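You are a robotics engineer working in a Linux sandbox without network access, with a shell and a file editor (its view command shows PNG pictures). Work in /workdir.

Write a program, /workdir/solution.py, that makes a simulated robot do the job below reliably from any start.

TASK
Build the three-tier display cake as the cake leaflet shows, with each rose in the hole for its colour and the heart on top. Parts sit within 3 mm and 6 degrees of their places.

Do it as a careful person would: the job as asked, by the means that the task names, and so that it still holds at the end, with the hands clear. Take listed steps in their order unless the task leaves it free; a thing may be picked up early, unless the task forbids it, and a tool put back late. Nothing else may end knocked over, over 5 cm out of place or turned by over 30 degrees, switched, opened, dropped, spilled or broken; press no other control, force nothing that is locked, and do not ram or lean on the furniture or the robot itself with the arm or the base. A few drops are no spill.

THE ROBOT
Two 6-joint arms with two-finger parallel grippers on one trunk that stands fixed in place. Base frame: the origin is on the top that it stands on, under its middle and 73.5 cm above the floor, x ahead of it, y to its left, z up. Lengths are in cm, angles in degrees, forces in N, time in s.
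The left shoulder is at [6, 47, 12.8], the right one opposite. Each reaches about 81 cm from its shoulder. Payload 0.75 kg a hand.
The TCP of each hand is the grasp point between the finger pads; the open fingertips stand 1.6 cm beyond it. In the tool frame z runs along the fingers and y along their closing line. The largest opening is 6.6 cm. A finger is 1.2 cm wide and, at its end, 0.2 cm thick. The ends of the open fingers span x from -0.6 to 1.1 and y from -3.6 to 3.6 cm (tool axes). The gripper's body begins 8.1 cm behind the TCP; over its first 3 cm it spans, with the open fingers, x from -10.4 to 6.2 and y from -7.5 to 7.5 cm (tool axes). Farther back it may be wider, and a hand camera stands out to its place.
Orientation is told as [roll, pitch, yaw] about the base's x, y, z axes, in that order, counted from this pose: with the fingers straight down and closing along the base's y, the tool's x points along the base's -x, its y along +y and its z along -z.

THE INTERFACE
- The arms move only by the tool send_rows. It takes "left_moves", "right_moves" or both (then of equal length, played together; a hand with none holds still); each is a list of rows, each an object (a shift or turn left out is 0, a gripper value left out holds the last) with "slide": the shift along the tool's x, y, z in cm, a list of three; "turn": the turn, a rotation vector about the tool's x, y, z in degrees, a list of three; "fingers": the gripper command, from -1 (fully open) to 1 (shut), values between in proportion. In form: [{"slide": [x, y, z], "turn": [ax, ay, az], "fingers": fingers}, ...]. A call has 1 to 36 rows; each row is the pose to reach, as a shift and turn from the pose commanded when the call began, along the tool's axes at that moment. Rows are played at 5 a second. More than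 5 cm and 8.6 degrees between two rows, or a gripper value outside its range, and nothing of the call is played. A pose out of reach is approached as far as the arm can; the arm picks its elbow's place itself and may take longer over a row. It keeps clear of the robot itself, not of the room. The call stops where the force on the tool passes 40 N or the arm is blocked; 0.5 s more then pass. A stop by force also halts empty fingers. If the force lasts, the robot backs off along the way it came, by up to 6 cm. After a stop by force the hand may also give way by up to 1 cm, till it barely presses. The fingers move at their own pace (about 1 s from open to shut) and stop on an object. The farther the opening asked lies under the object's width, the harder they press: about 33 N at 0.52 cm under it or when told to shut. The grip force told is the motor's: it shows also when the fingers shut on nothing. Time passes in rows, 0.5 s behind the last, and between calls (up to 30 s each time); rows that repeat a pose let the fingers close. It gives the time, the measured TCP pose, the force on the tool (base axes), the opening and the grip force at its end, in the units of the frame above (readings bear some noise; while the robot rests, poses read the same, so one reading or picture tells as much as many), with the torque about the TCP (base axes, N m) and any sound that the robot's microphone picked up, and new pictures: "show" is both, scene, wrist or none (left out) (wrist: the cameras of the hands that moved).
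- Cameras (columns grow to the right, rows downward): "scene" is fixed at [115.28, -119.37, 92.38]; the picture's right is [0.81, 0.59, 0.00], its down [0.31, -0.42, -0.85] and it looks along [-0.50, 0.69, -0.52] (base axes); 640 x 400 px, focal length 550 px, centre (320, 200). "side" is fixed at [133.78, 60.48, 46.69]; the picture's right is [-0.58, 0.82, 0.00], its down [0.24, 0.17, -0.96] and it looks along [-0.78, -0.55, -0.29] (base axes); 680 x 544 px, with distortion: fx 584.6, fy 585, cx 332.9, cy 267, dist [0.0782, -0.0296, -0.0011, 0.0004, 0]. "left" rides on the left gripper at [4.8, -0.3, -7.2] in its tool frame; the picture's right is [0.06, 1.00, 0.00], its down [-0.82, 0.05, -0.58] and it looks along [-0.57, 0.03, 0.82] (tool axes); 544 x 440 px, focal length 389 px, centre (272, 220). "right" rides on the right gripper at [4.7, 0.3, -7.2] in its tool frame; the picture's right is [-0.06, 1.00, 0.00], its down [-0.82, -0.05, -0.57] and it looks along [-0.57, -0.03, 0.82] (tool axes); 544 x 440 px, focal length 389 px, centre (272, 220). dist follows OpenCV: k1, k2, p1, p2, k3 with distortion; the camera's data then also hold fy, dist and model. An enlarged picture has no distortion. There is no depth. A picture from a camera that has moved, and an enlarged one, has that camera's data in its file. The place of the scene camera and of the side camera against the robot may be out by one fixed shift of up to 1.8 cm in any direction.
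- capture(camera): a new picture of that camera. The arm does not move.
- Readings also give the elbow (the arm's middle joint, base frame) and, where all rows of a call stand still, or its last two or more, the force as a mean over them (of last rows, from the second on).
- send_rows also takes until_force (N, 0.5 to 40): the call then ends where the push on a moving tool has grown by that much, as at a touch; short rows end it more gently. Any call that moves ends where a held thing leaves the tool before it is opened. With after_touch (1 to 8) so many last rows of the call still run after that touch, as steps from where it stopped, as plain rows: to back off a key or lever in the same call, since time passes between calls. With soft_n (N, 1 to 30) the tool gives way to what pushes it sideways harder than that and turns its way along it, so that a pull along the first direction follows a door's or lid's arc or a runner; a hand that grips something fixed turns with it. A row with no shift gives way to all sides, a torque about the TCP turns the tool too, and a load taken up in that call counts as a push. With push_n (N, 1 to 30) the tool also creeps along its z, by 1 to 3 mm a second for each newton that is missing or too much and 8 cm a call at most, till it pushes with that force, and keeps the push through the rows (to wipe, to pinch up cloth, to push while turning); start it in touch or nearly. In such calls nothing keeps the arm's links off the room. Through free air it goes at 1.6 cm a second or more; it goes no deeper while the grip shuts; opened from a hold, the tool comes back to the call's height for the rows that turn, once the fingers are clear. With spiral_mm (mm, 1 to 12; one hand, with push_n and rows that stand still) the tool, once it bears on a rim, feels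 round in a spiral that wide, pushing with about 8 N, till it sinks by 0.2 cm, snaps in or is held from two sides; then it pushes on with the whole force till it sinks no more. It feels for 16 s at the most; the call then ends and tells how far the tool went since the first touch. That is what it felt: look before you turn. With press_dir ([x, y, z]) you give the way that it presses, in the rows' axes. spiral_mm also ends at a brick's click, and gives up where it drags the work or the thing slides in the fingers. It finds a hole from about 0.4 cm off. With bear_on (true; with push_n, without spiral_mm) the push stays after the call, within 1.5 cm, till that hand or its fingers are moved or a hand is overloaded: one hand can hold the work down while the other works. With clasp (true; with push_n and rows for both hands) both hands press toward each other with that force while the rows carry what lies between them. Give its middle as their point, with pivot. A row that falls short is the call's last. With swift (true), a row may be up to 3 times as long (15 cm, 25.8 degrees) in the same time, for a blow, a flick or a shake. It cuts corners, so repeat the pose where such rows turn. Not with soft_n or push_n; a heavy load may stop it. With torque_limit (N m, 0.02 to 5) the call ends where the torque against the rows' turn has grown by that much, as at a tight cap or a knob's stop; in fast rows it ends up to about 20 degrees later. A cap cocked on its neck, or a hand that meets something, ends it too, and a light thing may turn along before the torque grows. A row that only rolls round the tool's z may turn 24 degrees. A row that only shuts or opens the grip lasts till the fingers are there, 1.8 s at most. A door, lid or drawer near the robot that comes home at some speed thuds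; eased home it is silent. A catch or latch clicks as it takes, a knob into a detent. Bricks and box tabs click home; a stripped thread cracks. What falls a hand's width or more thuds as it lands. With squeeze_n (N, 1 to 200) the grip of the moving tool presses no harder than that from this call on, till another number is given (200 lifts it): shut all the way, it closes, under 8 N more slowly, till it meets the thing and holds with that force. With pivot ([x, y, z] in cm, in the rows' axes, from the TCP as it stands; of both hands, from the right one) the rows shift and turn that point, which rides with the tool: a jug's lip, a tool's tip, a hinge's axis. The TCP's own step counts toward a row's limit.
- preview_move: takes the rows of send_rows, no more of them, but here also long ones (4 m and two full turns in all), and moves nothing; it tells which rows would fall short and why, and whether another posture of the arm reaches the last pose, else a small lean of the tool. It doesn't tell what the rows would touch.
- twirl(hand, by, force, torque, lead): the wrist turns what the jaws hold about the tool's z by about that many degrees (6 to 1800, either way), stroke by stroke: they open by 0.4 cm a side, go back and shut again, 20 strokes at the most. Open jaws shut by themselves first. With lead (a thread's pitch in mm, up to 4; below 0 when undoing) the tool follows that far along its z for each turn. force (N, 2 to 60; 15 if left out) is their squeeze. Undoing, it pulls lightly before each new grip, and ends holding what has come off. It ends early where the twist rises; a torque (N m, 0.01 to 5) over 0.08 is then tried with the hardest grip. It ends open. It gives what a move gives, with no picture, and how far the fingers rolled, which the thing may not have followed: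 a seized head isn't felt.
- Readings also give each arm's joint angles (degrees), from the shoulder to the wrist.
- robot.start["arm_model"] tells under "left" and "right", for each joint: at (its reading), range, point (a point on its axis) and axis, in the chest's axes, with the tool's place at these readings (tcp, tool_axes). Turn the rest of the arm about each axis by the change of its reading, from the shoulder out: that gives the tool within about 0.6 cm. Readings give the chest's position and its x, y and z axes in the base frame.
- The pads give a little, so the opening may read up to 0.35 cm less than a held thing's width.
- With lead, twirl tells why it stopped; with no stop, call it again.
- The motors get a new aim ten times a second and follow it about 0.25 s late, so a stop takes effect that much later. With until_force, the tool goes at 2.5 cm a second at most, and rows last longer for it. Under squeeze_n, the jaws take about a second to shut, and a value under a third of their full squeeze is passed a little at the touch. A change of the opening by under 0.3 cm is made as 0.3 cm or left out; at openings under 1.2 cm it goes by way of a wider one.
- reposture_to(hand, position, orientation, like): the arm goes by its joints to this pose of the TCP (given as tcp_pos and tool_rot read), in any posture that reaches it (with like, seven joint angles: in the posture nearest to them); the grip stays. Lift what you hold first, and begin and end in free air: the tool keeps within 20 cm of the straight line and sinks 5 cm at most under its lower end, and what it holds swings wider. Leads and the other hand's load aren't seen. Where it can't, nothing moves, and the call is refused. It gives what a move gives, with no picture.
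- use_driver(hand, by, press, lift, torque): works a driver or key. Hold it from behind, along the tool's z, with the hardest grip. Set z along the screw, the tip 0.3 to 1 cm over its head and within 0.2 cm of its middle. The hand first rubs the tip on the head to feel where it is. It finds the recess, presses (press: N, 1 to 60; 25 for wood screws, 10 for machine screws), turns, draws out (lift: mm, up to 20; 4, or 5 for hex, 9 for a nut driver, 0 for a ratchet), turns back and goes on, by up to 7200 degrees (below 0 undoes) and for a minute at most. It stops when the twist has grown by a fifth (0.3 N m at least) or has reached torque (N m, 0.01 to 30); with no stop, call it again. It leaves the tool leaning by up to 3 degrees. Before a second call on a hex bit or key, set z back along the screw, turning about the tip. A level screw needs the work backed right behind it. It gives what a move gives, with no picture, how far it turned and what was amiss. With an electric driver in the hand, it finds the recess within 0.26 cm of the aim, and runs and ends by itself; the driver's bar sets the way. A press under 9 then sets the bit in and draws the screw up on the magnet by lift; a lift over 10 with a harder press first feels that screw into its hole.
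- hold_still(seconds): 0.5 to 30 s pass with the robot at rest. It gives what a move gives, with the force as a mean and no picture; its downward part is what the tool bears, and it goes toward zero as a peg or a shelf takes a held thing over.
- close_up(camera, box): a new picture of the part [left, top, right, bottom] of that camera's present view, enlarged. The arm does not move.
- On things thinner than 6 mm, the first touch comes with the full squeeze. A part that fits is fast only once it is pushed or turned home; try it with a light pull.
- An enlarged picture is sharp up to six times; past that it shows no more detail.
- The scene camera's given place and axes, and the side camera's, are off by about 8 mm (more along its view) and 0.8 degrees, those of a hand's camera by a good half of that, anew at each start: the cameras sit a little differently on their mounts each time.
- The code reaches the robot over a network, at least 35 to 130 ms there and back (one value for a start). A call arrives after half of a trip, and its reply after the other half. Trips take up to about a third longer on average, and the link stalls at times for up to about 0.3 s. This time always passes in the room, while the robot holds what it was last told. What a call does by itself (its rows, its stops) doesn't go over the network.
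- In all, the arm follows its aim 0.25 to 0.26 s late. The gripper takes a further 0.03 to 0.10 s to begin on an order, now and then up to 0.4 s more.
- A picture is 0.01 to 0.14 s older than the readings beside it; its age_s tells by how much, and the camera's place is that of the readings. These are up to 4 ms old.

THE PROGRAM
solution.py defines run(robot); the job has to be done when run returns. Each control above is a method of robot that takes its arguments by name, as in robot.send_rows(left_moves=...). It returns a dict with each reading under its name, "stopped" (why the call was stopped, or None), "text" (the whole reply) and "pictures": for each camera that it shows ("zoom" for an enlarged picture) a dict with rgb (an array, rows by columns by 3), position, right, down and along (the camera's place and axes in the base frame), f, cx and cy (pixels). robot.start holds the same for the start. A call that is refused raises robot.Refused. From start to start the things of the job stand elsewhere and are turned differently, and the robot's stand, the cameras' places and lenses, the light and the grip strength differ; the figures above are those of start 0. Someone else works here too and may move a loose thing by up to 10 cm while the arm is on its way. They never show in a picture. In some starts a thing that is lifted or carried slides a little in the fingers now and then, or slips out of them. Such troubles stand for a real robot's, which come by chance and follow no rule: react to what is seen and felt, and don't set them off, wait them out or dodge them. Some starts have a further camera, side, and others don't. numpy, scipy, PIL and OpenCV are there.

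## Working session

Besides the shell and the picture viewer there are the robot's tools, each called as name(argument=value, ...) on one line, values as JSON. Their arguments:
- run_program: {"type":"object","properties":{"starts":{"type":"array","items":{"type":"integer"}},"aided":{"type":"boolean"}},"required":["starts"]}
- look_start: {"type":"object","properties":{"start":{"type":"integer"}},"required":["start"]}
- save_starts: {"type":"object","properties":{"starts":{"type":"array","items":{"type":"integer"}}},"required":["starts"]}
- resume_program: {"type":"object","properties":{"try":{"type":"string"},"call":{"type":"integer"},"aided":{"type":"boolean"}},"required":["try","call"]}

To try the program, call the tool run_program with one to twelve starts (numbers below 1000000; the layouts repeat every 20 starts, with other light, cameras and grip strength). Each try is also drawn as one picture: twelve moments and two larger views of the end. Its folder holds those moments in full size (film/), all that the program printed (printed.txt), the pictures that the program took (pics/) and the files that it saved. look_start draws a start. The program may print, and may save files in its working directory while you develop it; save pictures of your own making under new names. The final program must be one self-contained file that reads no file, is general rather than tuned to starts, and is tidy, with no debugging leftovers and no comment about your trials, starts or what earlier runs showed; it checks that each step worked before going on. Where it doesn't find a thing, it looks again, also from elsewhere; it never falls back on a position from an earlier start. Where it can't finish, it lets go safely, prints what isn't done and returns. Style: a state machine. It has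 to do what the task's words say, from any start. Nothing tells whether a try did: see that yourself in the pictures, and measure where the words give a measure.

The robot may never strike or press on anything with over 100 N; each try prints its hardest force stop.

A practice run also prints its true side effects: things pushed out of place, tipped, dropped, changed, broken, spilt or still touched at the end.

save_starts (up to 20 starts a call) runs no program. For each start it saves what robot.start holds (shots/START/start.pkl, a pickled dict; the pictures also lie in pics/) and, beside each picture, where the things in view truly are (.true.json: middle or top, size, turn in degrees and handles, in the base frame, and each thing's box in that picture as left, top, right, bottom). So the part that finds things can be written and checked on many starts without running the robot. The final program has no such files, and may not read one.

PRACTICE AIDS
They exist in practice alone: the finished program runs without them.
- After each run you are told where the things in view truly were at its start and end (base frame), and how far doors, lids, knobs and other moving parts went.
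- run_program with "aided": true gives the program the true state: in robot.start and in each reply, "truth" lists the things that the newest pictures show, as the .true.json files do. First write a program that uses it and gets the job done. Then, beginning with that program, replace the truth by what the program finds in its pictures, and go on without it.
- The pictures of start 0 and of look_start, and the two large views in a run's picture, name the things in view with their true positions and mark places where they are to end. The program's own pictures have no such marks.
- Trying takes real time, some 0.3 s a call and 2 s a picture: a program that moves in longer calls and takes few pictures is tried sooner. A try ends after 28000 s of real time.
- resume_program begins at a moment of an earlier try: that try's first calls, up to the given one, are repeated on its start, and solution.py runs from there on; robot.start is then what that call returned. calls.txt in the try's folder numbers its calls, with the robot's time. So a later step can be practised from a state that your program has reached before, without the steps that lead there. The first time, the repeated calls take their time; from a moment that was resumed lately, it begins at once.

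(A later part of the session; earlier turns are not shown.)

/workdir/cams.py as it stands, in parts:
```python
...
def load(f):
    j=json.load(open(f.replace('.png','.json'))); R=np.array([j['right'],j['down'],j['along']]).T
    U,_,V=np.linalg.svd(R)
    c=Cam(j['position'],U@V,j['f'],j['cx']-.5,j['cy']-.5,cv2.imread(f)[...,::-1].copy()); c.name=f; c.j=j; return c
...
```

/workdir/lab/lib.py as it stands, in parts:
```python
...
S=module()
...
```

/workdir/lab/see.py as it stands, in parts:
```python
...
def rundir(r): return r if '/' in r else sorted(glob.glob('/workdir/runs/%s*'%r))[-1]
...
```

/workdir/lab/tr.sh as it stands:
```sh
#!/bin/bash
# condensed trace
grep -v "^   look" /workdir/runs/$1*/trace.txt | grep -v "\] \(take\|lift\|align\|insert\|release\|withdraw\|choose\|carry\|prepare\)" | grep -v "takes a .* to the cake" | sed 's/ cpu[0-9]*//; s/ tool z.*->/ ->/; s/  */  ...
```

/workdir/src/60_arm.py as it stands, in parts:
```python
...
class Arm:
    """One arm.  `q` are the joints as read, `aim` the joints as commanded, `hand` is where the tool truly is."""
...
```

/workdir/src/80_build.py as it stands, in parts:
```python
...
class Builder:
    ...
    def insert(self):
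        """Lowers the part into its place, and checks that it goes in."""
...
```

```bash
cd /workdir && for s in 152 149 156 157 158 160 164; do echo "== $s"; lab/tr.sh 020_start$s 170 | grep -v "approach.* OK$" | grep -v "\] watch" ; done
```

```text
== 152

[17 t23] survey
Not found: nothing
The right arm takes a pink rose to a better spot.
[44 t80] approach pink [ 52.41 -24.29 2.89] axis [-0.7 0.02 -0.71] -> [ 24.75 -24.21 1.34] safety 1.03 w 2.6
In state carry: the right arm finds no free way
[57 t101] recover
In state carry: the right arm finds no free way
[60 t105] recover
 REFIT pink d 1.45 134 fit 0.51 -> 0.65 0.5 [76, 77]
[78 t133] approach pillar [ 42.35 -14.58 4.5 ] axis [-0. 0. 1.] -> [45.66 4.73 5.28] safety 2.00 w 1.8
 MISSED 102 [ 0.2 0.19 0.78 0.13 -0.6 0.19] q [ 60.57 39.6 68.01 -44.35 35.26 62.85] err [-0.03 -0.13 -1.01 0.32 0.47 -1.01] extra [ 0.07 -0.09 -0.28 0. 0.39 -0.16] OK
[111 t178] approach pillar [ 62.17 -27.58 4.46] axis [-0.02 0. 1. ] -> [45.68 -3.26 5.26] safety 2.00 w 1.8
[142 t219] approach pillar [ 64.45 -20.57 4.54] axis [-0. 0. 1.] -> [38.78 0.76 5.25] safety 2.00 w 1.8
[180 t270] approach red [ 62.05 -35.2 3. ] axis [0.02 0.01 1. ] -> [47.19 -5.82 5.39] safety 1.90 w 2.6
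[219 t323] approach red [60.58 9.55 3.02] axis [-0.01 -0.03 1. ] -> [47.19 7.36 5.38] safety 1.90 w 2.6
[250 t368] approach red [ 62.87 -16. 2.93] axis [-0.01 0. 1. ] -> [35.79 0.77 5.36] safety 1.85 w 2.6
[286 t422] approach pink [ 33.46 -20. 2.93] axis [0.02 0.01 1. ] -> [39.6 -5.8 5.36] safety 1.90 w 2.6
[315 t463] approach pink [56.97 33.62 2.98] axis [-0.02 -0.04 1. ] -> [39.6 7.35 5.37] safety 1.90 w 2.6
[350 t514] survey
Not found: nothing
[354 t519] survey
Not found: nothing
[359 t525] approach middle [42.17 21.74 4.42] axis [-0.02 -0.01 1. ] -> [43.37 0.75 11.04] safety 2.00 w 1.7
[392 t567] approach pillar [ 48.42 -36.79 4.51] axis [-0. -0.03 1. ] -> [44.79 3.19 14.33] safety 2.00 w 1.8
[434 t633] approach pillar [ 32.05 -32.89 4.49] axis [-0. 0. 1.] -> [44.76 -1.82 14.34] safety 2.00 w 1.8
[467 t679] approach pillar [ 42.15 -35.79 4.51] axis [-0. 0. 1.] -> [40.47 0.68 14.33] safety 2.00 w 1.8
[498 t726] approach yellow [ 53.06 -16.03 3.01] axis [0.01 0.03 1. ] -> [47.7 0.75 14.49] safety 1.53 w 2.6
 REFIT yellow d 0.98 74 fit 0.56 -> 0.81 0.7 [531, 532]
The yellow rose does not sit in its place.
[533 t773] approach yellow [58.74 -3.47 3.02] axis [-0.02 0.02 1. ] -> [41.1 4.57 14.45] safety 1.21 w 2.6
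The yellow rose doesn't go in.
[598 t854] approach yellow [ 58.08 -11.19 3. ] axis [0.01 0.01 1. ] -> [41.17 -3.14 14.46] safety 1.84 w 2.6
[630 t898] survey
Not found: nothing
[634 t903] survey
Not found: nothing
[639 t909] approach top [29.96 37.12 4.12] axis [-0.26 -0.1 0.96] -> [43.35 0.74 20.11] safety 2.00 w 1.7
In state carry: the left arm finds no free way
[652 t929] recover
In state carry: the left arm finds no free way
[655 t932] recover
[679 t967] approach heart [53.54 25.46 2.33] axis [-0.25 0.93 0.27] -> [43.44 0.7 25.12] safety 1.18 w 3.8
 REFIT yellow d 2.40 160 fit 0.11 -> 0.58 0.8 [722, 723, 724] OK
[725 t1033] verify
[733 t1049] finish
Not in place: 1 x pink rose, 1 x yellow rose
== 149

[17 t24] survey
Not found: nothing
[44 t81] approach pillar [ 33.6 -25.17 4.46] axis [0.03 0.05 1. ] -> [46.27 4.34 5.2 ] safety 2.00 w 1.8
[81 t133] approach pillar [ 34.19 -18.34 4.47] axis [-0. 0. 1.] -> [46.27 -3.61 5.21] safety 2.00 w 1.8
[136 t204] approach pillar [ 52.56 -24.55 4.51] axis [-0. -0.01 1. ] -> [39.38 0.38 5.19] safety 2.00 w 1.8
[174 t259] approach pink [ 35.36 -37.31 2.95] axis [0.01 0.01 1. ] -> [51.58 0.38 5.34] safety 1.37 w 2.6
[203 t304] approach red [ 64.47 -13.32 3.02] axis [-0.02 -0.02 1. ] -> [47.78 -6.2 5.33] safety 1.90 w 2.6
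[260 t379] approach red [58.67 17.5 2.91] axis [0.03 0.03 1. ] -> [47.76 6.95 5.32] safety 1.90 w 2.6
[299 t440] approach red [ 61.25 -37.49 2.96] axis [0.01 0.03 1. ] -> [36.36 0.37 5.3 ] safety 1.90 w 2.6
[355 t521] approach pink [ 49.08 -37.56 3. ] axis [-0. -0.01 1. ] -> [40.18 -6.19 5.32] safety 1.90 w 2.6
[390 t572] approach pink [62.87 5.18 2.95] axis [0.08 0.01 1. ] -> [40.16 6.95 5.3 ] safety 1.84 w 2.6
[424 t623] approach middle [42.14 21.25 4.76] axis [-0. 0. 1.] -> [43.98 0.41 10.99] safety 2.00 w 1.7
The middle tier is not where it was.
[428 t632] survey
Not found: nothing
[434 t643] approach middle [41.41 26.5 4.82] axis [0. 0. 1.] -> [43.95 0.33 10.99] safety 2.00 w 1.7
[472 t695] approach pillar [ 43.47 -37.48 4.47] axis [-0. -0. 1.] -> [45.41 2.85 14.28] safety 2.00 w 1.8
[507 t755] approach pillar [ 33.37 -12.96 4.41] axis [ 0.02 -0.01 1. ] -> [45.42 -2.13 14.28] safety 1.96 w 1.8
[536 t795] approach pillar [ 41.78 -21.89 3.99] axis [0.8 0. 0.59] -> [41.01 0.41 14.3 ] safety 1.38 w 1.8
[569 t839] approach yellow [50.94 39.34 1.72] axis [0.01 0.2 0.98] -> [48.38 0.39 14.44] safety 1.14 w 2.6
[604 t901] approach yellow [ 63.71 -27.45 3.04] axis [-0.01 0.03 1. ] -> [41.78 -3.46 14.38] safety 1.90 w 2.6
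[637 t949] approach yellow [58.33 8.11 2.97] axis [-0. -0.02 1. ] -> [41.8 4.2 14.38] safety 1.90 w 2.6
[674 t1003] approach top [31.75 39.18 3.81] axis [-0.12 0.25 0.96] -> [43.97 0.36 20.07] safety 2.00 w 1.7
[737 t1084] approach heart [60.94 33.32 1.95] axis [-0.7 -0.7 -0.1] -> [43.95 0.33 25.01] safety 1.25 w 4.5
[780 t1142] verify
[788 t1158] finish
The cake is built.
== 156

[17 t22] survey
Not found: nothing
The right arm takes a red rose to a better spot.
[44 t79] approach red [ 40.51 -16.17 3.01] axis [ 0. 0.01 -1. ] -> [ 50.3 -16.92 2.54] safety 0.54 w 2.6
 REFIT red d 0.58 78 fit 0.41 -> 0.68 0.5 [73, 74]
The right arm takes a red rose to a better spot.
[75 t127] approach red [61.25 -4.86 2.17] axis [0.59 0.65 0.47] -> [ 50.3 -13.23 2.54] safety 0.51 w 2.6
 REFIT red d 0.73 3 fit 0.05 -> 0.65 0.4 [89, 90]
[107 t172] approach pillar [ 63.49 -22.56 4.46] axis [-0.01 0.01 1. ] -> [48.65 3.83 5.22] safety 2.00 w 1.8
[137 t215] approach pillar [ 42.81 -33.49 4.48] axis [ 0. -0. 1.] -> [48.58 -4.06 5.23] safety 2.00 w 1.8
The red rose is not where it was. OK
[171 t260] survey
Not found: nothing
[177 t270] approach pillar [ 60. -16.49 4.52] axis [-0.01 -0. 1. ] -> [41.71 -0.1 5.19] safety 2.00 w 1.8
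[207 t308] approach pink [67.14 27.54 2.9 ] axis [0.01 0.04 1. ] -> [53.92 -0.08 5.36] safety 1.37 w 2.6
 REFIT heart d 0.50 134 fit 0.22 -> 0.39 0.5 [210, 211]
[238 t358] approach red [49.04 37.87 2.82] axis [ 0.01 -0.08 1. ] -> [50.08 6.5 5.34] safety 1.90 w 2.6
[271 t403] approach red [ 50.46 -15.04 2.37] axis [-0. -0.99 0.11] -> [50.08 -6.65 5.35] safety 1.90 w 2.6
[302 t452] approach red [ 36.68 -25.27 2.98] axis [-0.01 0.03 1. ] -> [38.7 -0.11 5.31] safety 1.90 w 2.6
[338 t499] approach pink [63.86 4.71 2.97] axis [-0.02 -0.03 1. ] -> [42.51 6.52 5.32] safety 1.71 w 2.6
[409 t590] approach pink [ 67.67 -35.09 2.86] axis [ 0.01 -0.04 1. ] -> [42.51 -6.64 5.32] safety 1.90 w 2.6
[448 t643] approach middle [42.37 19.97 4.79] axis [ 0.01 -0.01 1. ] -> [46.33 -0.07 11. ] safety 2.00 w 1.7
[492 t708] approach pillar [ 44.06 -37.88 4.42] axis [-0.03 0.01 1. ] -> [47.8 2.4 14.33] safety 2.00 w 1.8
[526 t773] approach pillar [ 36.7 -12.96 4.36] axis [ 0. -0.01 1. ] -> [47.82 -2.58 14.33] safety 2.00 w 1.8
[558 t816] approach pillar [ 36. -38.97 3.26] axis [-0. -0. 1.] -> [43.44 -0.09 14.32] safety 2.00 w 1.8
[588 t858] approach yellow [ 35.2 -33.38 2.98] axis [-0. -0.01 1. ] -> [50.65 0.03 14.44] safety 1.34 w 2.6
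[631 t924] approach yellow [56.59 16.48 3.05] axis [-0.01 -0.01 1. ] -> [44. 3.73 14.46] safety 1.89 w 2.6
[665 t973] approach yellow [ 43.88 -13.99 2.96] axis [0. 0. 1.] -> [44.04 -3.85 14.45] safety 1.90 w 2.6
[700 t1023] approach top [40.85 33.17 4.64] axis [-0.01 -0.01 1. ] -> [46.28 0.01 20.11] safety 2.00 w 1.7
[735 t1079] approach heart [64.63 33.95 1.82] axis [ 0.71 -0.69 -0.12] -> [46.28 -0.08 25.07] safety 0.52 w 4.5
[777 t1141] verify
[785 t1157] finish
The cake is built.
== 157

[17 t22] survey
Not found: nothing
[44 t76] approach pillar [ 50.37 -23.89 4.5 ] axis [-0. 0. 1.] -> [49.06 6.39 5.25] safety 2.00 w 1.8
[78 t122] approach pillar [ 35.78 -24. 4.47] axis [ 0. -0.01 1. ] -> [49.08 -1.58 5.24] safety 2.00 w 1.8
[110 t164] approach pillar [ 55.27 -24.59 4.48] axis [-0. 0. 1.] -> [42.17 2.41 5.22] safety 2.00 w 1.8
 MISSED 135 [ 0.17 0.13 0.79 0.43 -0.47 -0.08] q [ 60. 30.61 85.02 -56.13 30.3 78.94] err [-0.03 -0.39 -0.62 0.34 0.33 -0.56] extra [ 0.07 -0.08 -0.21 0.12 0.17 -0.33] OK
[144 t210] approach pink [ 36.89 -14.57 3.02] axis [ 0.01 -0.03 1. ] -> [54.41 2.44 5.37] safety 1.14 w 2.6
[178 t256] approach red [ 57.56 -34.48 2.98] axis [-0. 0.01 1. ] -> [50.59 -4.17 5.36] safety 1.90 w 2.6
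[215 t303] approach red [ 64.86 -35.47 2.99] axis [-0.02 0. 1. ] -> [39.15 2.4 5.34] safety 1.90 w 2.6
[258 t359] approach red [67.03 33.14 2.85] axis [-0.02 -0.02 1. ] -> [50.6 9.01 5.35] safety 1.90 w 2.6
[294 t406] approach pink [ 49.98 -15.11 2.37] axis [-0.98 0.21 0.06] -> [42.99 -4.18 5.34] safety 1.13 w 2.6
[328 t455] approach pink [44.78 39.22 2.92] axis [-0.01 -0.02 1. ] -> [43. 8.98 5.34] safety 1.90 w 2.6
[364 t505] approach middle [42.81 22.44 4.83] axis [ 0. -0. 1.] -> [46.79 2.41 11. ] safety 2.00 w 1.7
[400 t554] approach pillar [ 49.85 -41.74 1.02] axis [ 0.05 -1. -0.05] -> [48.23 4.96 14.32] safety 1.24 w 1.8
[441 t617] approach pillar [ 35.82 -29.09 4.46] axis [-0.04 0.01 1. ] -> [48.27 -0.02 14.33] safety 2.00 w 1.8
[472 t657] approach pillar [64.9 -3.46 4.52] axis [-0.03 -0.03 1. ] -> [43.91 2.51 14.33] safety 1.74 w 1.8
[504 t696] approach yellow [ 46.51 -13.41 2.93] axis [0. 0.03 1. ] -> [51.18 2.51 14.46] safety 1.45 w 2.6
[537 t741] approach yellow [68.81 3.31 1.83] axis [-0.07 -0.04 1. ] -> [44.56 6.32 14.47] safety 0.89 w 2.6
 MISSED 548 [-0.14 0.13 -1.03 0.51 0.94 0.25] q [-34.88 63.72 32.8 -0.96 25.69 -12.56] err [-0.03 0.42 0.54 0.4 0.09 -0.6 ] extra [-0.17 0.09 -0.5 0.19 0.25 -0.04]
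[585 t803] approach yellow [65.73 22.34 2.05] axis [-0.41 -0.79 0.46] -> [44.63 -1.39 14.4 ] safety 0.93 w 2.6
[616 t844] approach top [33.84 37.88 3.79] axis [-0.26 0.03 0.96] -> [46.83 2.38 20.08] safety 2.00 w 1.7
[652 t895] approach heart [49.42 32.86 1.8 ] axis [-0.46 0.88 -0.13] -> [46.86 2.34 25.08] safety 1.07 w 4.5
[692 t948] verify
[700 t963] finish
The cake is built.
== 158

[17 t23] survey
Not found: nothing
The right arm takes a red rose to a better spot.
[46 t84] approach red [ 54.16 -25.4 2.93] axis [ 0.73 0.13 -0.67] -> [ 26.1 -23.21 1.34] safety 0.69 w 2.6
 MISSED 59 [-0.06 -0.07 -1.02 -0.38 0.57 0.12] q [22.02 30.67 77.07 2.73 66.59 18.89] err [-0. 0.89 0.44 -0.11 -0.66 -0.11] extra [ 0.03 -0.74 -0.41 0.01 0.65 0.28]
 MISSED 60 [ 0.09 -0.03 -0.95 -0.29 0.41 0.02] q [21.99 30.61 77.15 2.62 65.97 18.86] err [-0.03 1.03 0.08 -0.1 -0.62 -0.03] extra [ 0.03 -0.21 -0.41 0.01 0.64 0.27]
In state carry: the right arm finds no free way
[63 t112] recover
In state carry: the right arm finds no free way
[66 t115] recover
The right arm takes a red rose to a better spot.
[83 t137] approach red [59.9 -7.26 2.47] axis [0.03 1. 0.06] -> [ 39.62 -17.89 2.54] safety 0.80 w 2.6
The right arm takes a red rose to a better spot.
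[109 t171] approach red [ 38.16 -16.72 2.38] axis [-0.53 0.84 0.07] -> [ 57.55 -13.29 2.54] safety 1.30 w 3.7
 REFIT red d 2.32 121 fit 0.00 -> 0.67 0.6 [134, 135]
The left arm takes a heart to a better spot.
[136 t209] approach heart [61.32 8.51 1.78] axis [-0.99 -0.05 -0.1 ] -> [52.2 25.21 1.24] safety 0.87 w 4.5
[172 t262] approach pillar [ 61.97 -23.35 4.53] axis [-0.02 0.02 1. ] -> [46.99 1.67 5.2 ] safety 2.00 w 1.8
[205 t310] approach pillar [ 33.82 -19.27 4.45] axis [ 0.01 -0. 1. ] -> [47. -6.28 5.21] safety 2.00 w 1.8
[258 t372] approach pillar [ 63.7 -33.37 4.53] axis [ 0. -0.03 1. ] -> [40.11 -2.28 5.19] safety 2.00 w 1.8
[291 t415] approach pink [62.99 28.74 2.86] axis [-0.01 -0. 1. ] -> [52.32 -2.26 5.35] safety 1.34 w 2.6
[324 t466] approach pink [ 49.83 -19.18 2.91] axis [0.02 0.01 1. ] -> [40.88 4.28 5.31] safety 1.86 w 2.6
[357 t513] approach red [66.79 23.11 1.76] axis [ 0.05 -0.03 1. ] -> [48.49 4.29 5.33] safety 1.90 w 2.6
[412 t584] approach red [ 56.41 -15.46 2.46] axis [-0.95 -0.32 0.07] -> [48.5 -8.88 5.34] safety 1.30 w 2.6
[480 t679] approach red [ 61.8 -15.71 3.02] axis [-0.01 -0. 1. ] -> [37.15 -2.28 5.3 ] safety 1.90 w 2.6
[528 t740] approach pink [ 44.99 -18.64 2.93] axis [-0.01 0.01 1. ] -> [40.93 -8.87 5.32] safety 1.84 w 2.6
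[560 t778] approach middle [42.02 18.21 4.91] axis [-0.01 0. 1. ] -> [44.74 -2.28 11. ] safety 2.00 w 1.7
[594 t826] approach pillar [62.31 -1.7 4.5 ] axis [-0. 0.01 1. ] -> [46.18 0.18 14.28] safety 1.70 w 1.8
[626 t870] approach pillar [ 36.8 -39.94 4.52] axis [-0.07 -0.04 1. ] -> [46.15 -4.87 14.28] safety 2.00 w 1.8
[659 t913] approach pillar [ 64.97 -28.33 4.5 ] axis [-0.02 0.02 1. ] -> [41.85 -2.21 14.31] safety 2.00 w 1.8
[691 t955] approach yellow [66.08 -6.49 3.01] axis [-0.02 0.01 1. ] -> [49.14 -2.32 14.44] safety 1.18 w 2.6
[725 t999] approach yellow [63.54 33.7 2.87] axis [0.01 0.08 1. ] -> [42.53 1.53 14.41] safety 1.90 w 2.6
[757 t1044] approach yellow [ 54.62 -18.44 2.85] axis [ 0.01 -0.03 1. ] -> [42.51 -6.11 14.39] safety 1.90 w 2.6
[792 t1092] approach top [41.44 33.02 4.52] axis [-0. -0.03 1. ] -> [44.69 -2.24 20.07] safety 2.00 w 1.7
[827 t1140] approach heart [52.28 25.23 4.33] axis [ 0. -0.01 1. ] -> [44.71 -2.3 25.09] safety 2.00 w 4.5
[866 t1193] verify
[874 t1207] finish
The cake is built.
== 160

[17 t22] survey
Not found: nothing
The left arm takes a red rose to a better spot.
[47 t85] approach red [55.91 23.57 3.03] axis [ 0.01 0. -1. ] -> [49.24 15.27 2.54] safety 0.64 w 2.6
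 MISSED 63 [-0.16 0.14 -1.01 0.62 0.66 -0.26] q [ -9.76 54.07 44.43 -40.05 94.67 -67.38] err [-0.04 0.72 0.48 0.55 -0.25 0.39] extra [-0.07 -0.5 -0.25 -0.74 0.05 -0.16]
 MISSED 64 [-0.11 0.22 -0.98 0.84 0.67 0.12] q [ -9.75 53.72 44.99 -39.89 94.27 -67.73] err [ 0.01 0.6 0.57 0.68 -0.4 0.05] extra [-0.07 -0.19 -0.25 -0.39 0.05 -0.14]
[83 t141] approach pillar [ 45.08 -42.69 1. ] axis [ 0.08 -1. 0. ] -> [50.42 1.13 5.23] safety 1.38 w 1.8
[118 t193] approach pillar [ 52.01 -24.43 4.52] axis [-0. 0. 1.] -> [42.51 -0.07 5.21] safety 2.00 w 1.8
[153 t237] approach pillar [ 57.72 -21.36 2.99] axis [-0.82 -0.4 0.42] -> [47.55 -6.27 5.23] safety 1.35 w 1.8
 REFIT pillar d 0.51 62 fit 0.49 -> 0.63 0.7 [215, 216]
The pillar does not sit in its place.
[217 t309] approach pillar [47.26 -5.88 8.24] axis [ 0.1 -0.14 0.98] -> [47.55 -6.28 5.23] safety 1.65 w 1.8
 REFIT pillar d 0.24 13 fit 0.42 -> 0.72 0.7 [220, 221]
[222 t319] approach red [49. 13.36 2.3 ] axis [-0.46 -0.88 0.08] -> [52.76 3.04 5.37] safety 1.38 w 2.6
[256 t368] approach pink [ 51.57 -33. 2.37] axis [0.98 0.2 0.08] -> [53.91 -4.5 5.37] safety 1.44 w 2.6
[294 t420] approach red [ 62.32 -25.43 2.99] axis [-0.01 0. 1. ] -> [39.74 1.01 5.33] safety 1.90 w 2.6
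[327 t462] approach pink [64.69 10.49 1.82] axis [-0.01 0.04 1. ] -> [45.69 5.78 5.34] safety 1.85 w 2.6
[361 t508] approach red [ 50.5 -36.97 1.9 ] axis [0.03 0.05 1. ] -> [48. -9.24 5.34] safety 1.90 w 2.6
[395 t556] approach pink [ 29.66 -26.23 1.93] axis [ 0.65 -0.1 0.75] -> [40.93 -6.49 5.32] safety 1.90 w 2.6
 REFIT pink d 0.25 111 fit 0.56 -> 0.76 0.5 [398, 399]
[400 t566] approach pink [ 30.01 -26.24 1.82] axis [ 0.01 -0.01 1. ] -> [40.93 -6.49 5.32] safety 1.76 w 2.6
[433 t608] approach middle [38.25 21.88 4.84] axis [-0. -0.01 1. ] -> [46.83 -1.7 11.01] safety 2.00 w 1.7
[474 t662] approach pillar [ 62.69 -17.37 2.2 ] axis [-0.77 0.63 -0. ] -> [49.08 0.09 14.29] safety 0.80 w 1.8
 MISSED 490 [-0.26 -0.14 -0.93 -0. 0.98 -0.25] q [ 38.08 52.25 45.41 -34.77 66.72 90.49] err [-0.09 0.21 1.01 0.47 -0.32 0.35] extra [-0.06 -0.11 -0.32 -0.54 -0.03 -0.16]
[518 t728] approach pillar [ 46.27 -27.45 3.32] axis [ 0.83 -0.07 0.55] -> [44.07 -0.73 14.32] safety 1.14 w 1.8
[553 t775] approach pillar [ 46.56 -31.63 3.62] axis [0.97 0. 0.23] -> [47.35 -4.6 14.29] safety 1.17 w 1.8
[584 t813] approach yellow [ 46.11 -19.4 2.96] axis [ 0. -0.01 1. ] -> [50.98 -3.18 14.45] safety 1.65 w 2.6
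[618 t855] approach yellow [56.58 18.41 3.12] axis [-0.01 -0.02 1. ] -> [46.15 2.76 14.45] safety 1.90 w 2.6
[654 t903] approach yellow [ 57.24 -28.75 2.99] axis [-0.02 0. 1. ] -> [43.41 -4.46 14.41] safety 1.90 w 2.6
[687 t947] approach top [41.35 41.35 4.04] axis [0.04 0.25 0.97] -> [46.88 -1.63 20.1 ] safety 2.00 w 1.7
[734 t1007] approach heart [64.82 20.05 3.15] axis [-0. -0.01 1. ] -> [46.93 -1.76 25.06] safety 1.37 w 0.6
[776 t1063] verify
[784 t1078] finish
The cake is built.
== 164

[17 t22] survey
Not found: nothing
[46 t83] approach pillar [ 52.92 -29.48 4.47] axis [-0. 0. 1.] -> [46.18 3.54 5.21] safety 2.00 w 1.8
[83 t134] approach pillar [60.82 -6.85 4.46] axis [-0.01 0. 1. ] -> [46.19 -4.47 5.19] safety 2.00 w 1.8
[134 t195] approach pillar [ 47. -22.67 4.45] axis [ 0. -0. 1.] -> [39.32 -0.48 5.18] safety 2.00 w 1.8
[173 t242] approach pink [ 63.04 -36.2 2.99] axis [-0.02 0.01 1. ] -> [51.52 -0.47 5.34] safety 1.76 w 2.6
[207 t289] approach red [62.73 22.17 3. ] axis [0. 0. 1.] -> [47.71 6.08 5.34] safety 1.90 w 2.6
[256 t353] approach red [ 63.18 -14.47 3.01] axis [-0.03 -0.01 1. ] -> [47.7 -7.05 5.32] safety 1.90 w 2.6
 REFIT red d 3.37 134 fit 0.00 -> 0.72 0.5 [259, 260]
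[261 t367] approach red [ 61.74 -11.53 2.2 ] axis [-0.4 0.81 0.44] -> [47.7 -7.05 5.32] safety 1.19 w 2.6
[295 t411] approach red [ 31.46 -28.93 1.76] axis [ 0.07 -0.04 1. ] -> [36.29 -0.43 5.3 ] safety 1.54 w 2.6
[324 t456] approach pink [53.61 14.23 2.97] axis [ 0. -0.02 1. ] -> [40.12 6.12 5.32] safety 1.90 w 2.6
[368 t515] approach pink [ 48.9 -15.14 2.99] axis [0.01 0.01 1. ] -> [40.08 -7.04 5.3 ] safety 1.90 w 2.6
[403 t561] approach middle [39.87 19.55 4.91] axis [-0. -0.01 1. ] -> [43.92 -0.49 10.99] safety 2.00 w 1.7
[437 t613] approach pillar [ 34.02 -37.58 4.49] axis [ 0. -0. 1.] -> [45.37 2.08 14.3 ] safety 2.00 w 1.8
[488 t687] approach pillar [ 51.21 -19.58 4.49] axis [-0. 0. 1.] -> [45.41 -2.92 14.3 ] safety 2.00 w 1.8
[525 t734] approach pillar [ 41.73 -22.99 3.99] axis [ 0.8 -0.03 0.59] -> [41.06 -0.4 14.26] safety 1.37 w 1.8
[553 t769] approach yellow [ 46.68 -29.89 2.18] axis [ 0.87 -0.14 0.48] -> [48.32 -0.38 14.44] safety 1.08 w 2.6
[582 t812] approach yellow [63.14 30.31 3.13] axis [-0.04 -0.05 1. ] -> [41.71 3.43 14.41] safety 1.90 w 2.6
[616 t860] approach yellow [ 34.91 -16.58 3.12] axis [-0.01 -0.02 1. ] -> [41.74 -4.24 14.38] safety 1.90 w 2.6
[651 t909] approach top [30.88 33. 3.69] axis [-0.26 -0.09 0.96] -> [43.93 -0.39 20.06] safety 2.00 w 1.7
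In state carry: the left arm finds no free way
[665 t930] recover
[710 t984] approach heart [66.09 2.8 3.23] axis [-0.01 0.02 1. ] -> [43.94 -0.51 25.03] safety 1.68 w 4.5
 MISSED 724 [-0.08 0.01 -0.84 0.77 0.84 -0.24] q [-30.22 61.48 36.07 -53.94 39.4 63.75] err [-0.01 0.94 -0.87 1.16 0.75 -1.16] extra [-0.02 -0.03 -0.01 -0.62 -0.18 0.58]
[752 t1038] verify
[760 t1052] finish
The cake is built.
```

```bash
cd /workdir && sed -i 's/\\|carry\\|prepare/\\|carry\\|watch\\|prepare/' lab/tr.sh && sed -i 's/| cut -c1-/| grep -v "approach.* OK$" | grep -v "^Not found: nothing" | cut -c1-/' lab/tr.sh && cat lab/calls.py | head -20; awk '/^\[951 /,/^\[989 /' runs/020_start142/trace.txt | cut -c1-220; python3 - <<'E'
import pickle
L=pickle.load(open('/workdir/runs/020_start142/log.pkl','rb'))
for d in L:
    if 967<=d['n']<=984 and 'left_joint angles' in d: print(d['n'],d['call'],d['left_joint angles'],d['left_ft_force'],d['left_tcp_pos'],d.get('stopped'), d['args'].get('like') and [round(x,1) for x in d['args']['like']])
E
```

```text
# usage: calls.py run n0 n1  : commanded vs measured
from lib import *
from see import rundir
run=rundir(sys.argv[1]); L=pickle.load(open(run+'/log.pkl','rb')); n0,n1=int(sys.argv[2]),int(sys.argv[3])
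for d in L:
    if n0<=d['n']<=n1 and 'time_s' in d and d['call'] not in('capture','close_up'):
        a=d['args']; side=a.get('hand') or ('left' if 'left_moves' in a else 'right' if 'right_moves' in a else None)
        if not side: continue
        q=np.delete(d[side+'_joint angles'],2)
        print(d['n'],'t%.0f'%d['time_s'],d['call'][:4],side[0],'rows',len(a.get(side+'_moves',[])),'tcp',np.array(d[side+'_tcp_pos']),'q',q.round(1),'aim',d['aim'].round(1) if 'aim' in d else '','F',np.round(d[side+'_ft_force']),'w',d[side+'_gripper_width'],d['stopped'] or '',[k for k in d if k not in L[1] and k not in('truth',)] or '')
[951 t1321 cpu237] choose RESUME 951
The left arm takes a yellow rose to the cake.
[951 t1321 cpu238] approach yellow [64.15 37.62  2.99] axis [-0.02 -0.09  1.  ] tool z [ 0.13 -0.57 -0.81] y [ 0.77  0.58 -0.28] -> [57.33  2.95 14.46] safety 1.44 w 2.6
   look [955, 956] l fit 0.74 hand 0.07/0.2 | part a 0.82 d[-0.06  0.    0.  ] 5
[956 t1331 cpu239] take
   look [958, 959] l fit 0.70 hand 0.04/0.2 | part a 0.80 d[-0.01 -0.    0.01] 3
[964 t1343 cpu239] lift
   look [966, 967] l fit 0.65 hand 0.02/0.1 | part a 0.67 d[-0.1  -0.21  0.05] 4 | in hand [-0.07 -0.01 -0.06  3.32 -0.11 -2.25] w 2.52
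[967 t1345 cpu240] choose
[967 t1345 cpu240] carry
[969 t1353 cpu240] watch
   look [970, 971] l fit 0.66 hand 0.17/0.2 | part a 0.63 d[-0.08  0.11 -0.05] 1 | to target [-0.13  0.17  3.58] tilt 0.5
[971 t1353 cpu241] align
   MISSED 975 [-0.08  0.06  0.81 -0.18 -0.38 -0.16] q [-38.41  43.98  34.06  -7.55  60.94 -18.73] err [ 0.01 -0.31 -0.81 -0.    0.72  0.14] extra [-0.06 -0.14  0.35 -0.36  0.08  0.05]
In state align: something holds the left hand up
[975 t1359 cpu241] recover
   look [977, 978] l fit 0.51 hand 0.05/0.0 | part a 0.62 d[-0.09 -0.03  0.08] 1 | to target [-1.04  0.56  6.96] tilt 0.5
[978 t1362 cpu241] choose
[978 t1362 cpu241] carry
In state carry: the left arm: it has taken another posture
[979 t1368 cpu241] recover
   look [981, 982] l fit 0.70 hand 0.00/0.0 | part a 0.70 d[0.14 0.03 0.14] 3 | to target [-1.44 12.52 50.12] tilt 73.4
[982 t1369 cpu242] choose
[982 t1369 cpu242] carry
In state carry: the left arm: it has taken another posture
[983 t1375 cpu242] recover
   look [985, 986] l fit 0.62 hand 0.01/0.0 | part a 0.65 d[-0.07  0.04 -0.  ] 2 | to target [-0.17  0.87  7.64] tilt 4.5
[986 t1376 cpu243] choose
[986 t1376 cpu243] carry
In state carry: the left arm: it has taken another posture
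[987 t1379 cpu243] recover
In state recover: the left arm: it has taken another posture
[988 t1381 cpu243] recover
In state recover: the left arm: it has taken another posture
[989 t1383 cpu243] recover
968 send_rows [24.7, 32.6, 0.0, 31.0, 18.3, 71.8, -4.5] [-4.0, 2.6, -2.7] [59.51, 15.82, 34.82] None None
969 send_rows [38.4, 48.8, 0.0, 21.1, 6.9, 69.9, 20.0] [-4.1, 2.9, -1.0] [57.48, 3.28, 23.24] None None
972 send_rows [38.4, 44.6, 0.0, 35.4, 7.8, 60.0, 19.1] [6.2, -4.0, 2.0] [57.54, 3.08, 20.04] None None
973 send_rows [38.4, 44.3, 0.0, 34.3, 7.6, 61.1, 19.1] [-4.3, 3.6, -2.4] [57.45, 3.24, 21.04] None None
974 send_rows [38.4, 44.4, 0.0, 35.9, 7.6, 59.3, 18.8] [1.9, -3.0, 0.3] [57.69, 3.12, 20.05] None None
975 send_rows [38.4, 44.2, 0.0, 33.8, 7.5, 61.1, 18.8] [-2.8, 3.5, -1.9] [57.54, 3.21, 21.5] None None
976 send_rows [38.4, 49.2, 0.0, 14.0, 7.4, 75.5, 19.7] [0.0, -0.9, 0.1] [56.59, 3.76, 26.55] None None
979 send_rows [24.1, 31.0, 0.0, 5.5, 31.2, 33.2, 31.4] [0.3, -0.2, -0.5] [54.69, 19.02, 67.43] None None
980 reposture_to [23.4, 31.9, 0.0, 2.1, 30.3, 38.7, 33.3] [0.9, -0.4, 1.9] [54.29, 19.24, 66.9] None [24.1, 12.3, 0.0, 40.3, 55.0, 19.3, 5.2]
983 send_rows [36.9, 55.5, 0.0, 2.2, 9.6, 76.4, 22.1] [-1.0, 1.4, -0.9] [58.15, 3.79, 27.24] None None
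984 reposture_to [36.9, 54.8, 0.0, 2.3, 9.5, 79.7, 22.3] [3.3, -2.8, 2.6] [57.39, 4.37, 27.22] None [36.9, 34.9, 0.0, 40.4, 10.8, 56.9, 19.0]
```

```bash
cd /workdir && cat > lab/mv.py <<'E'
from lib import *
from see import rundir
run=rundir(sys.argv[1]); M=pickle.load(open(run+'/moves.pkl','rb'))
for m in M:
    if int(sys.argv[2])<=m['n']<=int(sys.argv[3]): print(m['n'],m['state'],'q',m['q'].round(1),'step',(m['end']-m['q0']).round(1),'err',(m['q']-m['end']).round(1),'q-aim',(m['q']-m['aim']).round(1),'off',m['off'][:3])
E
python3 lab/mv.py 020_start142 965 976; python3 lab/mv.py 020_start142 396 408; cat > /tmp/s.py <<'E'
import sys; sys.path.insert(0,'/workdir/lab')
from lib import *
M=[m for f in glob.glob('/workdir/runs/020*/moves.pkl')+glob.glob('/workdir/runs/019*/moves.pkl') for m in pickle.load(open(f,'rb'))]
q=np.array([m['q'] for m in M]); st=np.array([m['end']-m['q0'] for m in M]); er=np.array([m['q']-m['end'] for m in M]); qa=np.array([m['q']-m['aim'] for m in M]); ok=np.array([m['state'] in('align','take') for m in M])
for lo,hi in((0,25),(25,30),(30,35),(35,40),(40,50),(50,60),(60,80),(80,160)):
    a=(q[:,2]>=lo)&(q[:,2]<hi); s=a&ok&(np.abs(st[:,2])>.1)&(np.abs(st[:,2])<2); z=a&ok&(np.abs(st[:,2])<.01); s1=a&ok&(np.abs(st[:,1])>.1)&(np.abs(st[:,1])<2)
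    print(lo,hi,a.sum(),'small',s.sum(),'overshoot3 %.2f sd %.2f'%((er[s,2]*np.sign(st[s,2])).mean(),(er[s,2]*np.sign(st[s,2])).std()),'still sd %.2f'%er[z,2].std(),'overshoot2 %.2f sd %.2f'%((er[s1,1]*np.sign(st[s1,1])).mean(),(er[s1,1]*np.sign(st[s1,1])).std()))
E
python3 /tmp/s.py 2>/dev/null
```

```text
965 lift q [  4.6  46.3  54.2 -43.   74.4  57.7] step [ 0.  -2.3 -3.4  1.1  4.3 -3.9] err [ 0.   0.3  0.3  0.2 -0.1  0. ] q-aim [-0.1  2.1  1.3  0.5 -0.1  0.1] off [-0.13  0.07 -0.53]
969 carry q [-38.4  48.5  21.6  -6.9  69.7 -20. ] step [-43.    2.2 -32.4  36.1  -4.6 -77.9] err [-0.  -0.  -0.2 -0.  -0.   0.2] q-aim [ 0.2  0.6  0.9 -0.1  0.3  0.4] off [-0.03 -0.06  0.18]
972 align q [-38.5  44.3  35.9  -7.7  59.7 -19.2] step [ 0.  -4.  12.9 -0.4 -9.3  0.5] err [-0.  -0.1  1.3 -0.4 -0.8  0.3] q-aim [-0.1  1.7  1.6 -0.2 -0.5  0.1] off [-0.12 -0.09 -0.66]
973 align q [-38.4  44.   34.7  -7.7  60.9 -19. ] step [ 0.   0.  -1.1  0.5  0.6  0. ] err [ 0.1 -0.4 -0.  -0.4  0.6  0.2] q-aim [ 0.   0.8  1.7 -0.7  0.1  0.3] off [-0.19  0.08  0.34]
974 align q [-38.4  44.3  36.   -7.5  59.2 -18.9] step [ 0.   0.   0.8  0.  -1.2  0.4] err [-0.   0.3  0.5  0.1 -0.5 -0.3] q-aim [-0.1  1.5  1.4 -0.2 -0.3 -0.4] off [ 0.08 -0.03 -0.65]
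975 align q [-38.4  44.   34.1  -7.5  60.9 -18.7] step [ 0.   0.  -1.2  0.   1.   0. ] err [ 0.  -0.3 -0.8 -0.   0.7  0.1] q-aim [-0.   0.8  1.1 -0.3  0.3  0.2] off [-0.08  0.06  0.81]
976 recover q [-38.4  48.7  15.   -7.5  75.  -19.7] step [  0.1   3.1 -14.9   0.3  11.8  -1. ] err [-0.   1.6 -4.2 -0.3  2.3  0. ] q-aim [-0.   3.5 -3.4 -0.2  2.2  0.2] off [-0.13 -0.05  0.57]
396 take q [  9.2  53.1  47.5  36.7  58.8 -65.9] step [ 0.   0.   1.   0.  -0.9  0. ] err [-0.  -0.  -0.7 -0.3 -0.1 -0. ] q-aim [ 0.5  1.9 -1.4 -0.6  0.9  0.5] off [ 0.28 -0.03  0.45]
397 take q [  9.2  53.2  47.3  36.6  59.6 -65.8] step [0.  0.  0.7 0.  0.3 0. ] err [-0.   0.1 -0.9 -0.   0.5  0. ] q-aim [ 0.5  2.  -1.6 -0.4  1.1  0.5] off [0.13 0.07 0.4 ]
400 take q [ 10.1  56.8  44.1  37.4  58.2 -65.1] step [ 0.8  2.7 -1.4  1.1 -2.   0.6] err [ 0.   0.9 -1.8 -0.3  0.6  0.1] q-aim [ 0.2  2.2 -1.7 -0.8  1.6  0.3] off [0.28 0.09 0.03]
401 take q [ 10.1  56.8  42.9  37.2  59.7 -64.7] step [ 0.   0.   0.  -0.3  0.7  0.4] err [ 0.   0.  -1.2  0.1  0.8  0. ] q-aim [ 0.5  2.4 -1.5 -0.3  1.5  0.2] off [0.12 0.17 0.66]
402 take q [ 10.1  56.8  42.5  36.8  59.6 -64.4] step [ 0.   0.   0.9 -0.4 -0.6  0.4] err [-0.   0.  -1.4 -0.   0.5 -0. ] q-aim [ 0.5  2.4 -2.1 -0.3  1.5  0.2] off [0.33 0.07 0.85]
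403 take q [ 10.1  56.7  42.3  36.9  59.7 -64.4] step [ 0.   0.   1.3  0.  -0.4  0. ] err [ 0.  -0.1 -1.4  0.1  0.4 -0.1] q-aim [ 0.5  2.2 -2.1 -0.4  1.4  0.4] off [0.37 0.15 1.05]
404 recover q [  8.2  50.2  48.3  37.6  62.3 -66.3] step [-2.6 -8.3  8.8  1.   1.2 -2.7] err [ 0.7  1.8 -2.9 -0.3  1.4  0.9] q-aim [ 1.   3.8 -2.6 -0.7  1.3  1.2] off [ 0.14  0.91 -0.31]
408 approach q [  8.2  50.2  51.1  38.3  60.4 -66.9] step [-0.6 -1.2  4.3  0.7 -2.5 -0.5] err [ 0.5  1.2 -1.4  0.   0.6 -0.1] q-aim [ 0.8  3.2 -1.1 -0.4  0.8  0.2] off [ 0.    0.67 -0.49]
0 25 16 small 4 overshoot3 0.27 sd 0.51 still sd 0.23 overshoot2 nan sd nan
25 30 29 small 7 overshoot3 -0.16 sd 0.69 still sd 0.36 overshoot2 nan sd nan
30 35 112 small 41 overshoot3 0.27 sd 0.49 still sd 0.40 overshoot2 -0.38 sd 0.19
35 40 216 small 68 overshoot3 0.02 sd 0.53 still sd 0.34 overshoot2 -0.23 sd 0.15
40 50 591 small 111 overshoot3 -0.02 sd 0.51 still sd 0.29 overshoot2 -0.10 sd 0.32
50 60 655 small 94 overshoot3 -0.02 sd 0.36 still sd 0.17 overshoot2 -0.07 sd 0.30
60 80 1315 small 118 overshoot3 -0.08 sd 0.28 still sd 0.09 overshoot2 -0.10 sd 0.20
80 160 2161 small 169 overshoot3 0.02 sd 0.23 still sd 0.06 overshoot2 -0.02 sd 0.19
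```

```bash
cd /workdir && cat > /tmp/s.py <<'E'
import sys; sys.path.insert(0,'/workdir/lab')
from lib import *
class A: extra_sag=np.zeros(6); shoulder=np.zeros(3)
def sag(q): return S.Arm.sag(A,q)
def off(m): d=np.clip((m['end']-m['q0'])/.15,-1,1); return m['q']-m['aim']-sag(m['q'])+S.FRICTION_LAG*d,d
M=pickle.load(open('/workdir/runs/020_start142/moves.pkl','rb'))
for side in('left','right'):
    for lo,hi in((0,178),(178,342),(342,975)):
        print(side,lo,hi,np.median([off(m)[0] for m in M if m['side']==side and lo<m['n']<hi and m['state'] in('take','align','approach')],0))
rows={'left':[],'right':[]}; X=[[] for _ in range(6)]
for f in glob.glob('/workdir/runs/020*/moves.pkl')+glob.glob('/workdir/runs/019*/moves.pkl'):
    if '142' in f: continue
    M=pickle.load(open(f,'rb')); last=np.zeros((2,6)); prev=None
    for m in M:
        if m['state'] not in('take','align') or prev is None or np.abs(m['q']-prev).max()>15: last[:]=0
        prev=m['q']
        if m['state'] not in('take','align'): continue
        o,d=off(m); rows[m['side']].append(np.where(np.abs(d)==1,o,np.nan))
        for j in range(6):
            if abs(d[j])==1:
                k=int(d[j]>0); st=abs(m['end'][j]-m['q0'][j])
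                if last[k,j] or last[1-k,j]: X[j].append([o[j],last[k,j],last[1-k,j]*(last[k,j]==0),last[1-k,j]*(last[k,j]!=0),d[j],d[j]*min(st,2),m['q'][j]-m['end'][j]])
                last[k,j]=o[j]
for s in rows: print(s,np.nanmedian(rows[s],0),np.nanstd(rows[s],0))
for j in range(6):
    x=np.array(X[j]); c=np.linalg.lstsq(x[:,1:6],x[:,0],rcond=None)[0]; print(j,len(x),c,'raw %.3f fit %.3f now %.3f'%(x[:,0].std(),(x[:,0]-x[:,1:6]@c).std(),x[:,6].std()))
E
python3 /tmp/s.py 2>/dev/null
```

```text
left 0 178 [ 0.02 -0.25  0.14 -0.01 -0.08 -0.05]
left 178 342 [ 0.02 -0.17 -0.1  -0.03 -0.02 -0.02]
left 342 975 [-0.03 -0.2   0.04 -0.01 -0.   -0.06]
right 0 178 [-0.02 -0.2  -0.17 -0.06  0.04  0.11]
right 178 342 [ 0.31 -0.12  0.1   0.35 -0.02 -0.32]
right 342 975 [ 0.26  0.11 -0.2   0.32  0.24 -0.46]
left [-0.02 -0.16 -0.01 -0.02 -0.06  0.01] [0.12 0.27 0.36 0.29 0.3  0.3 ]
right [-0.02 -0.09 -0.09 -0.   -0.03 -0.01] [0.13 0.27 0.39 0.33 0.29 0.34]
0 225 [0.5  0.37 0.27 0.01 0.  ] raw 0.134 fit 0.113 now 0.121
1 265 [ 0.59  0.68  0.01 -0.1   0.02] raw 0.287 fit 0.207 now 0.230
2 528 [ 0.32  0.27  0.2  -0.    0.01] raw 0.384 fit 0.356 now 0.372
3 1043 [ 0.12  0.03  0.09 -0.02 -0.01] raw 0.334 fit 0.330 now 0.359
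4 1012 [0.33 0.31 0.24 0.01 0.05] raw 0.302 fit 0.268 now 0.275
5 1119 [ 0.17  0.04  0.1   0.04 -0.04] raw 0.321 fit 0.316 now 0.348
```

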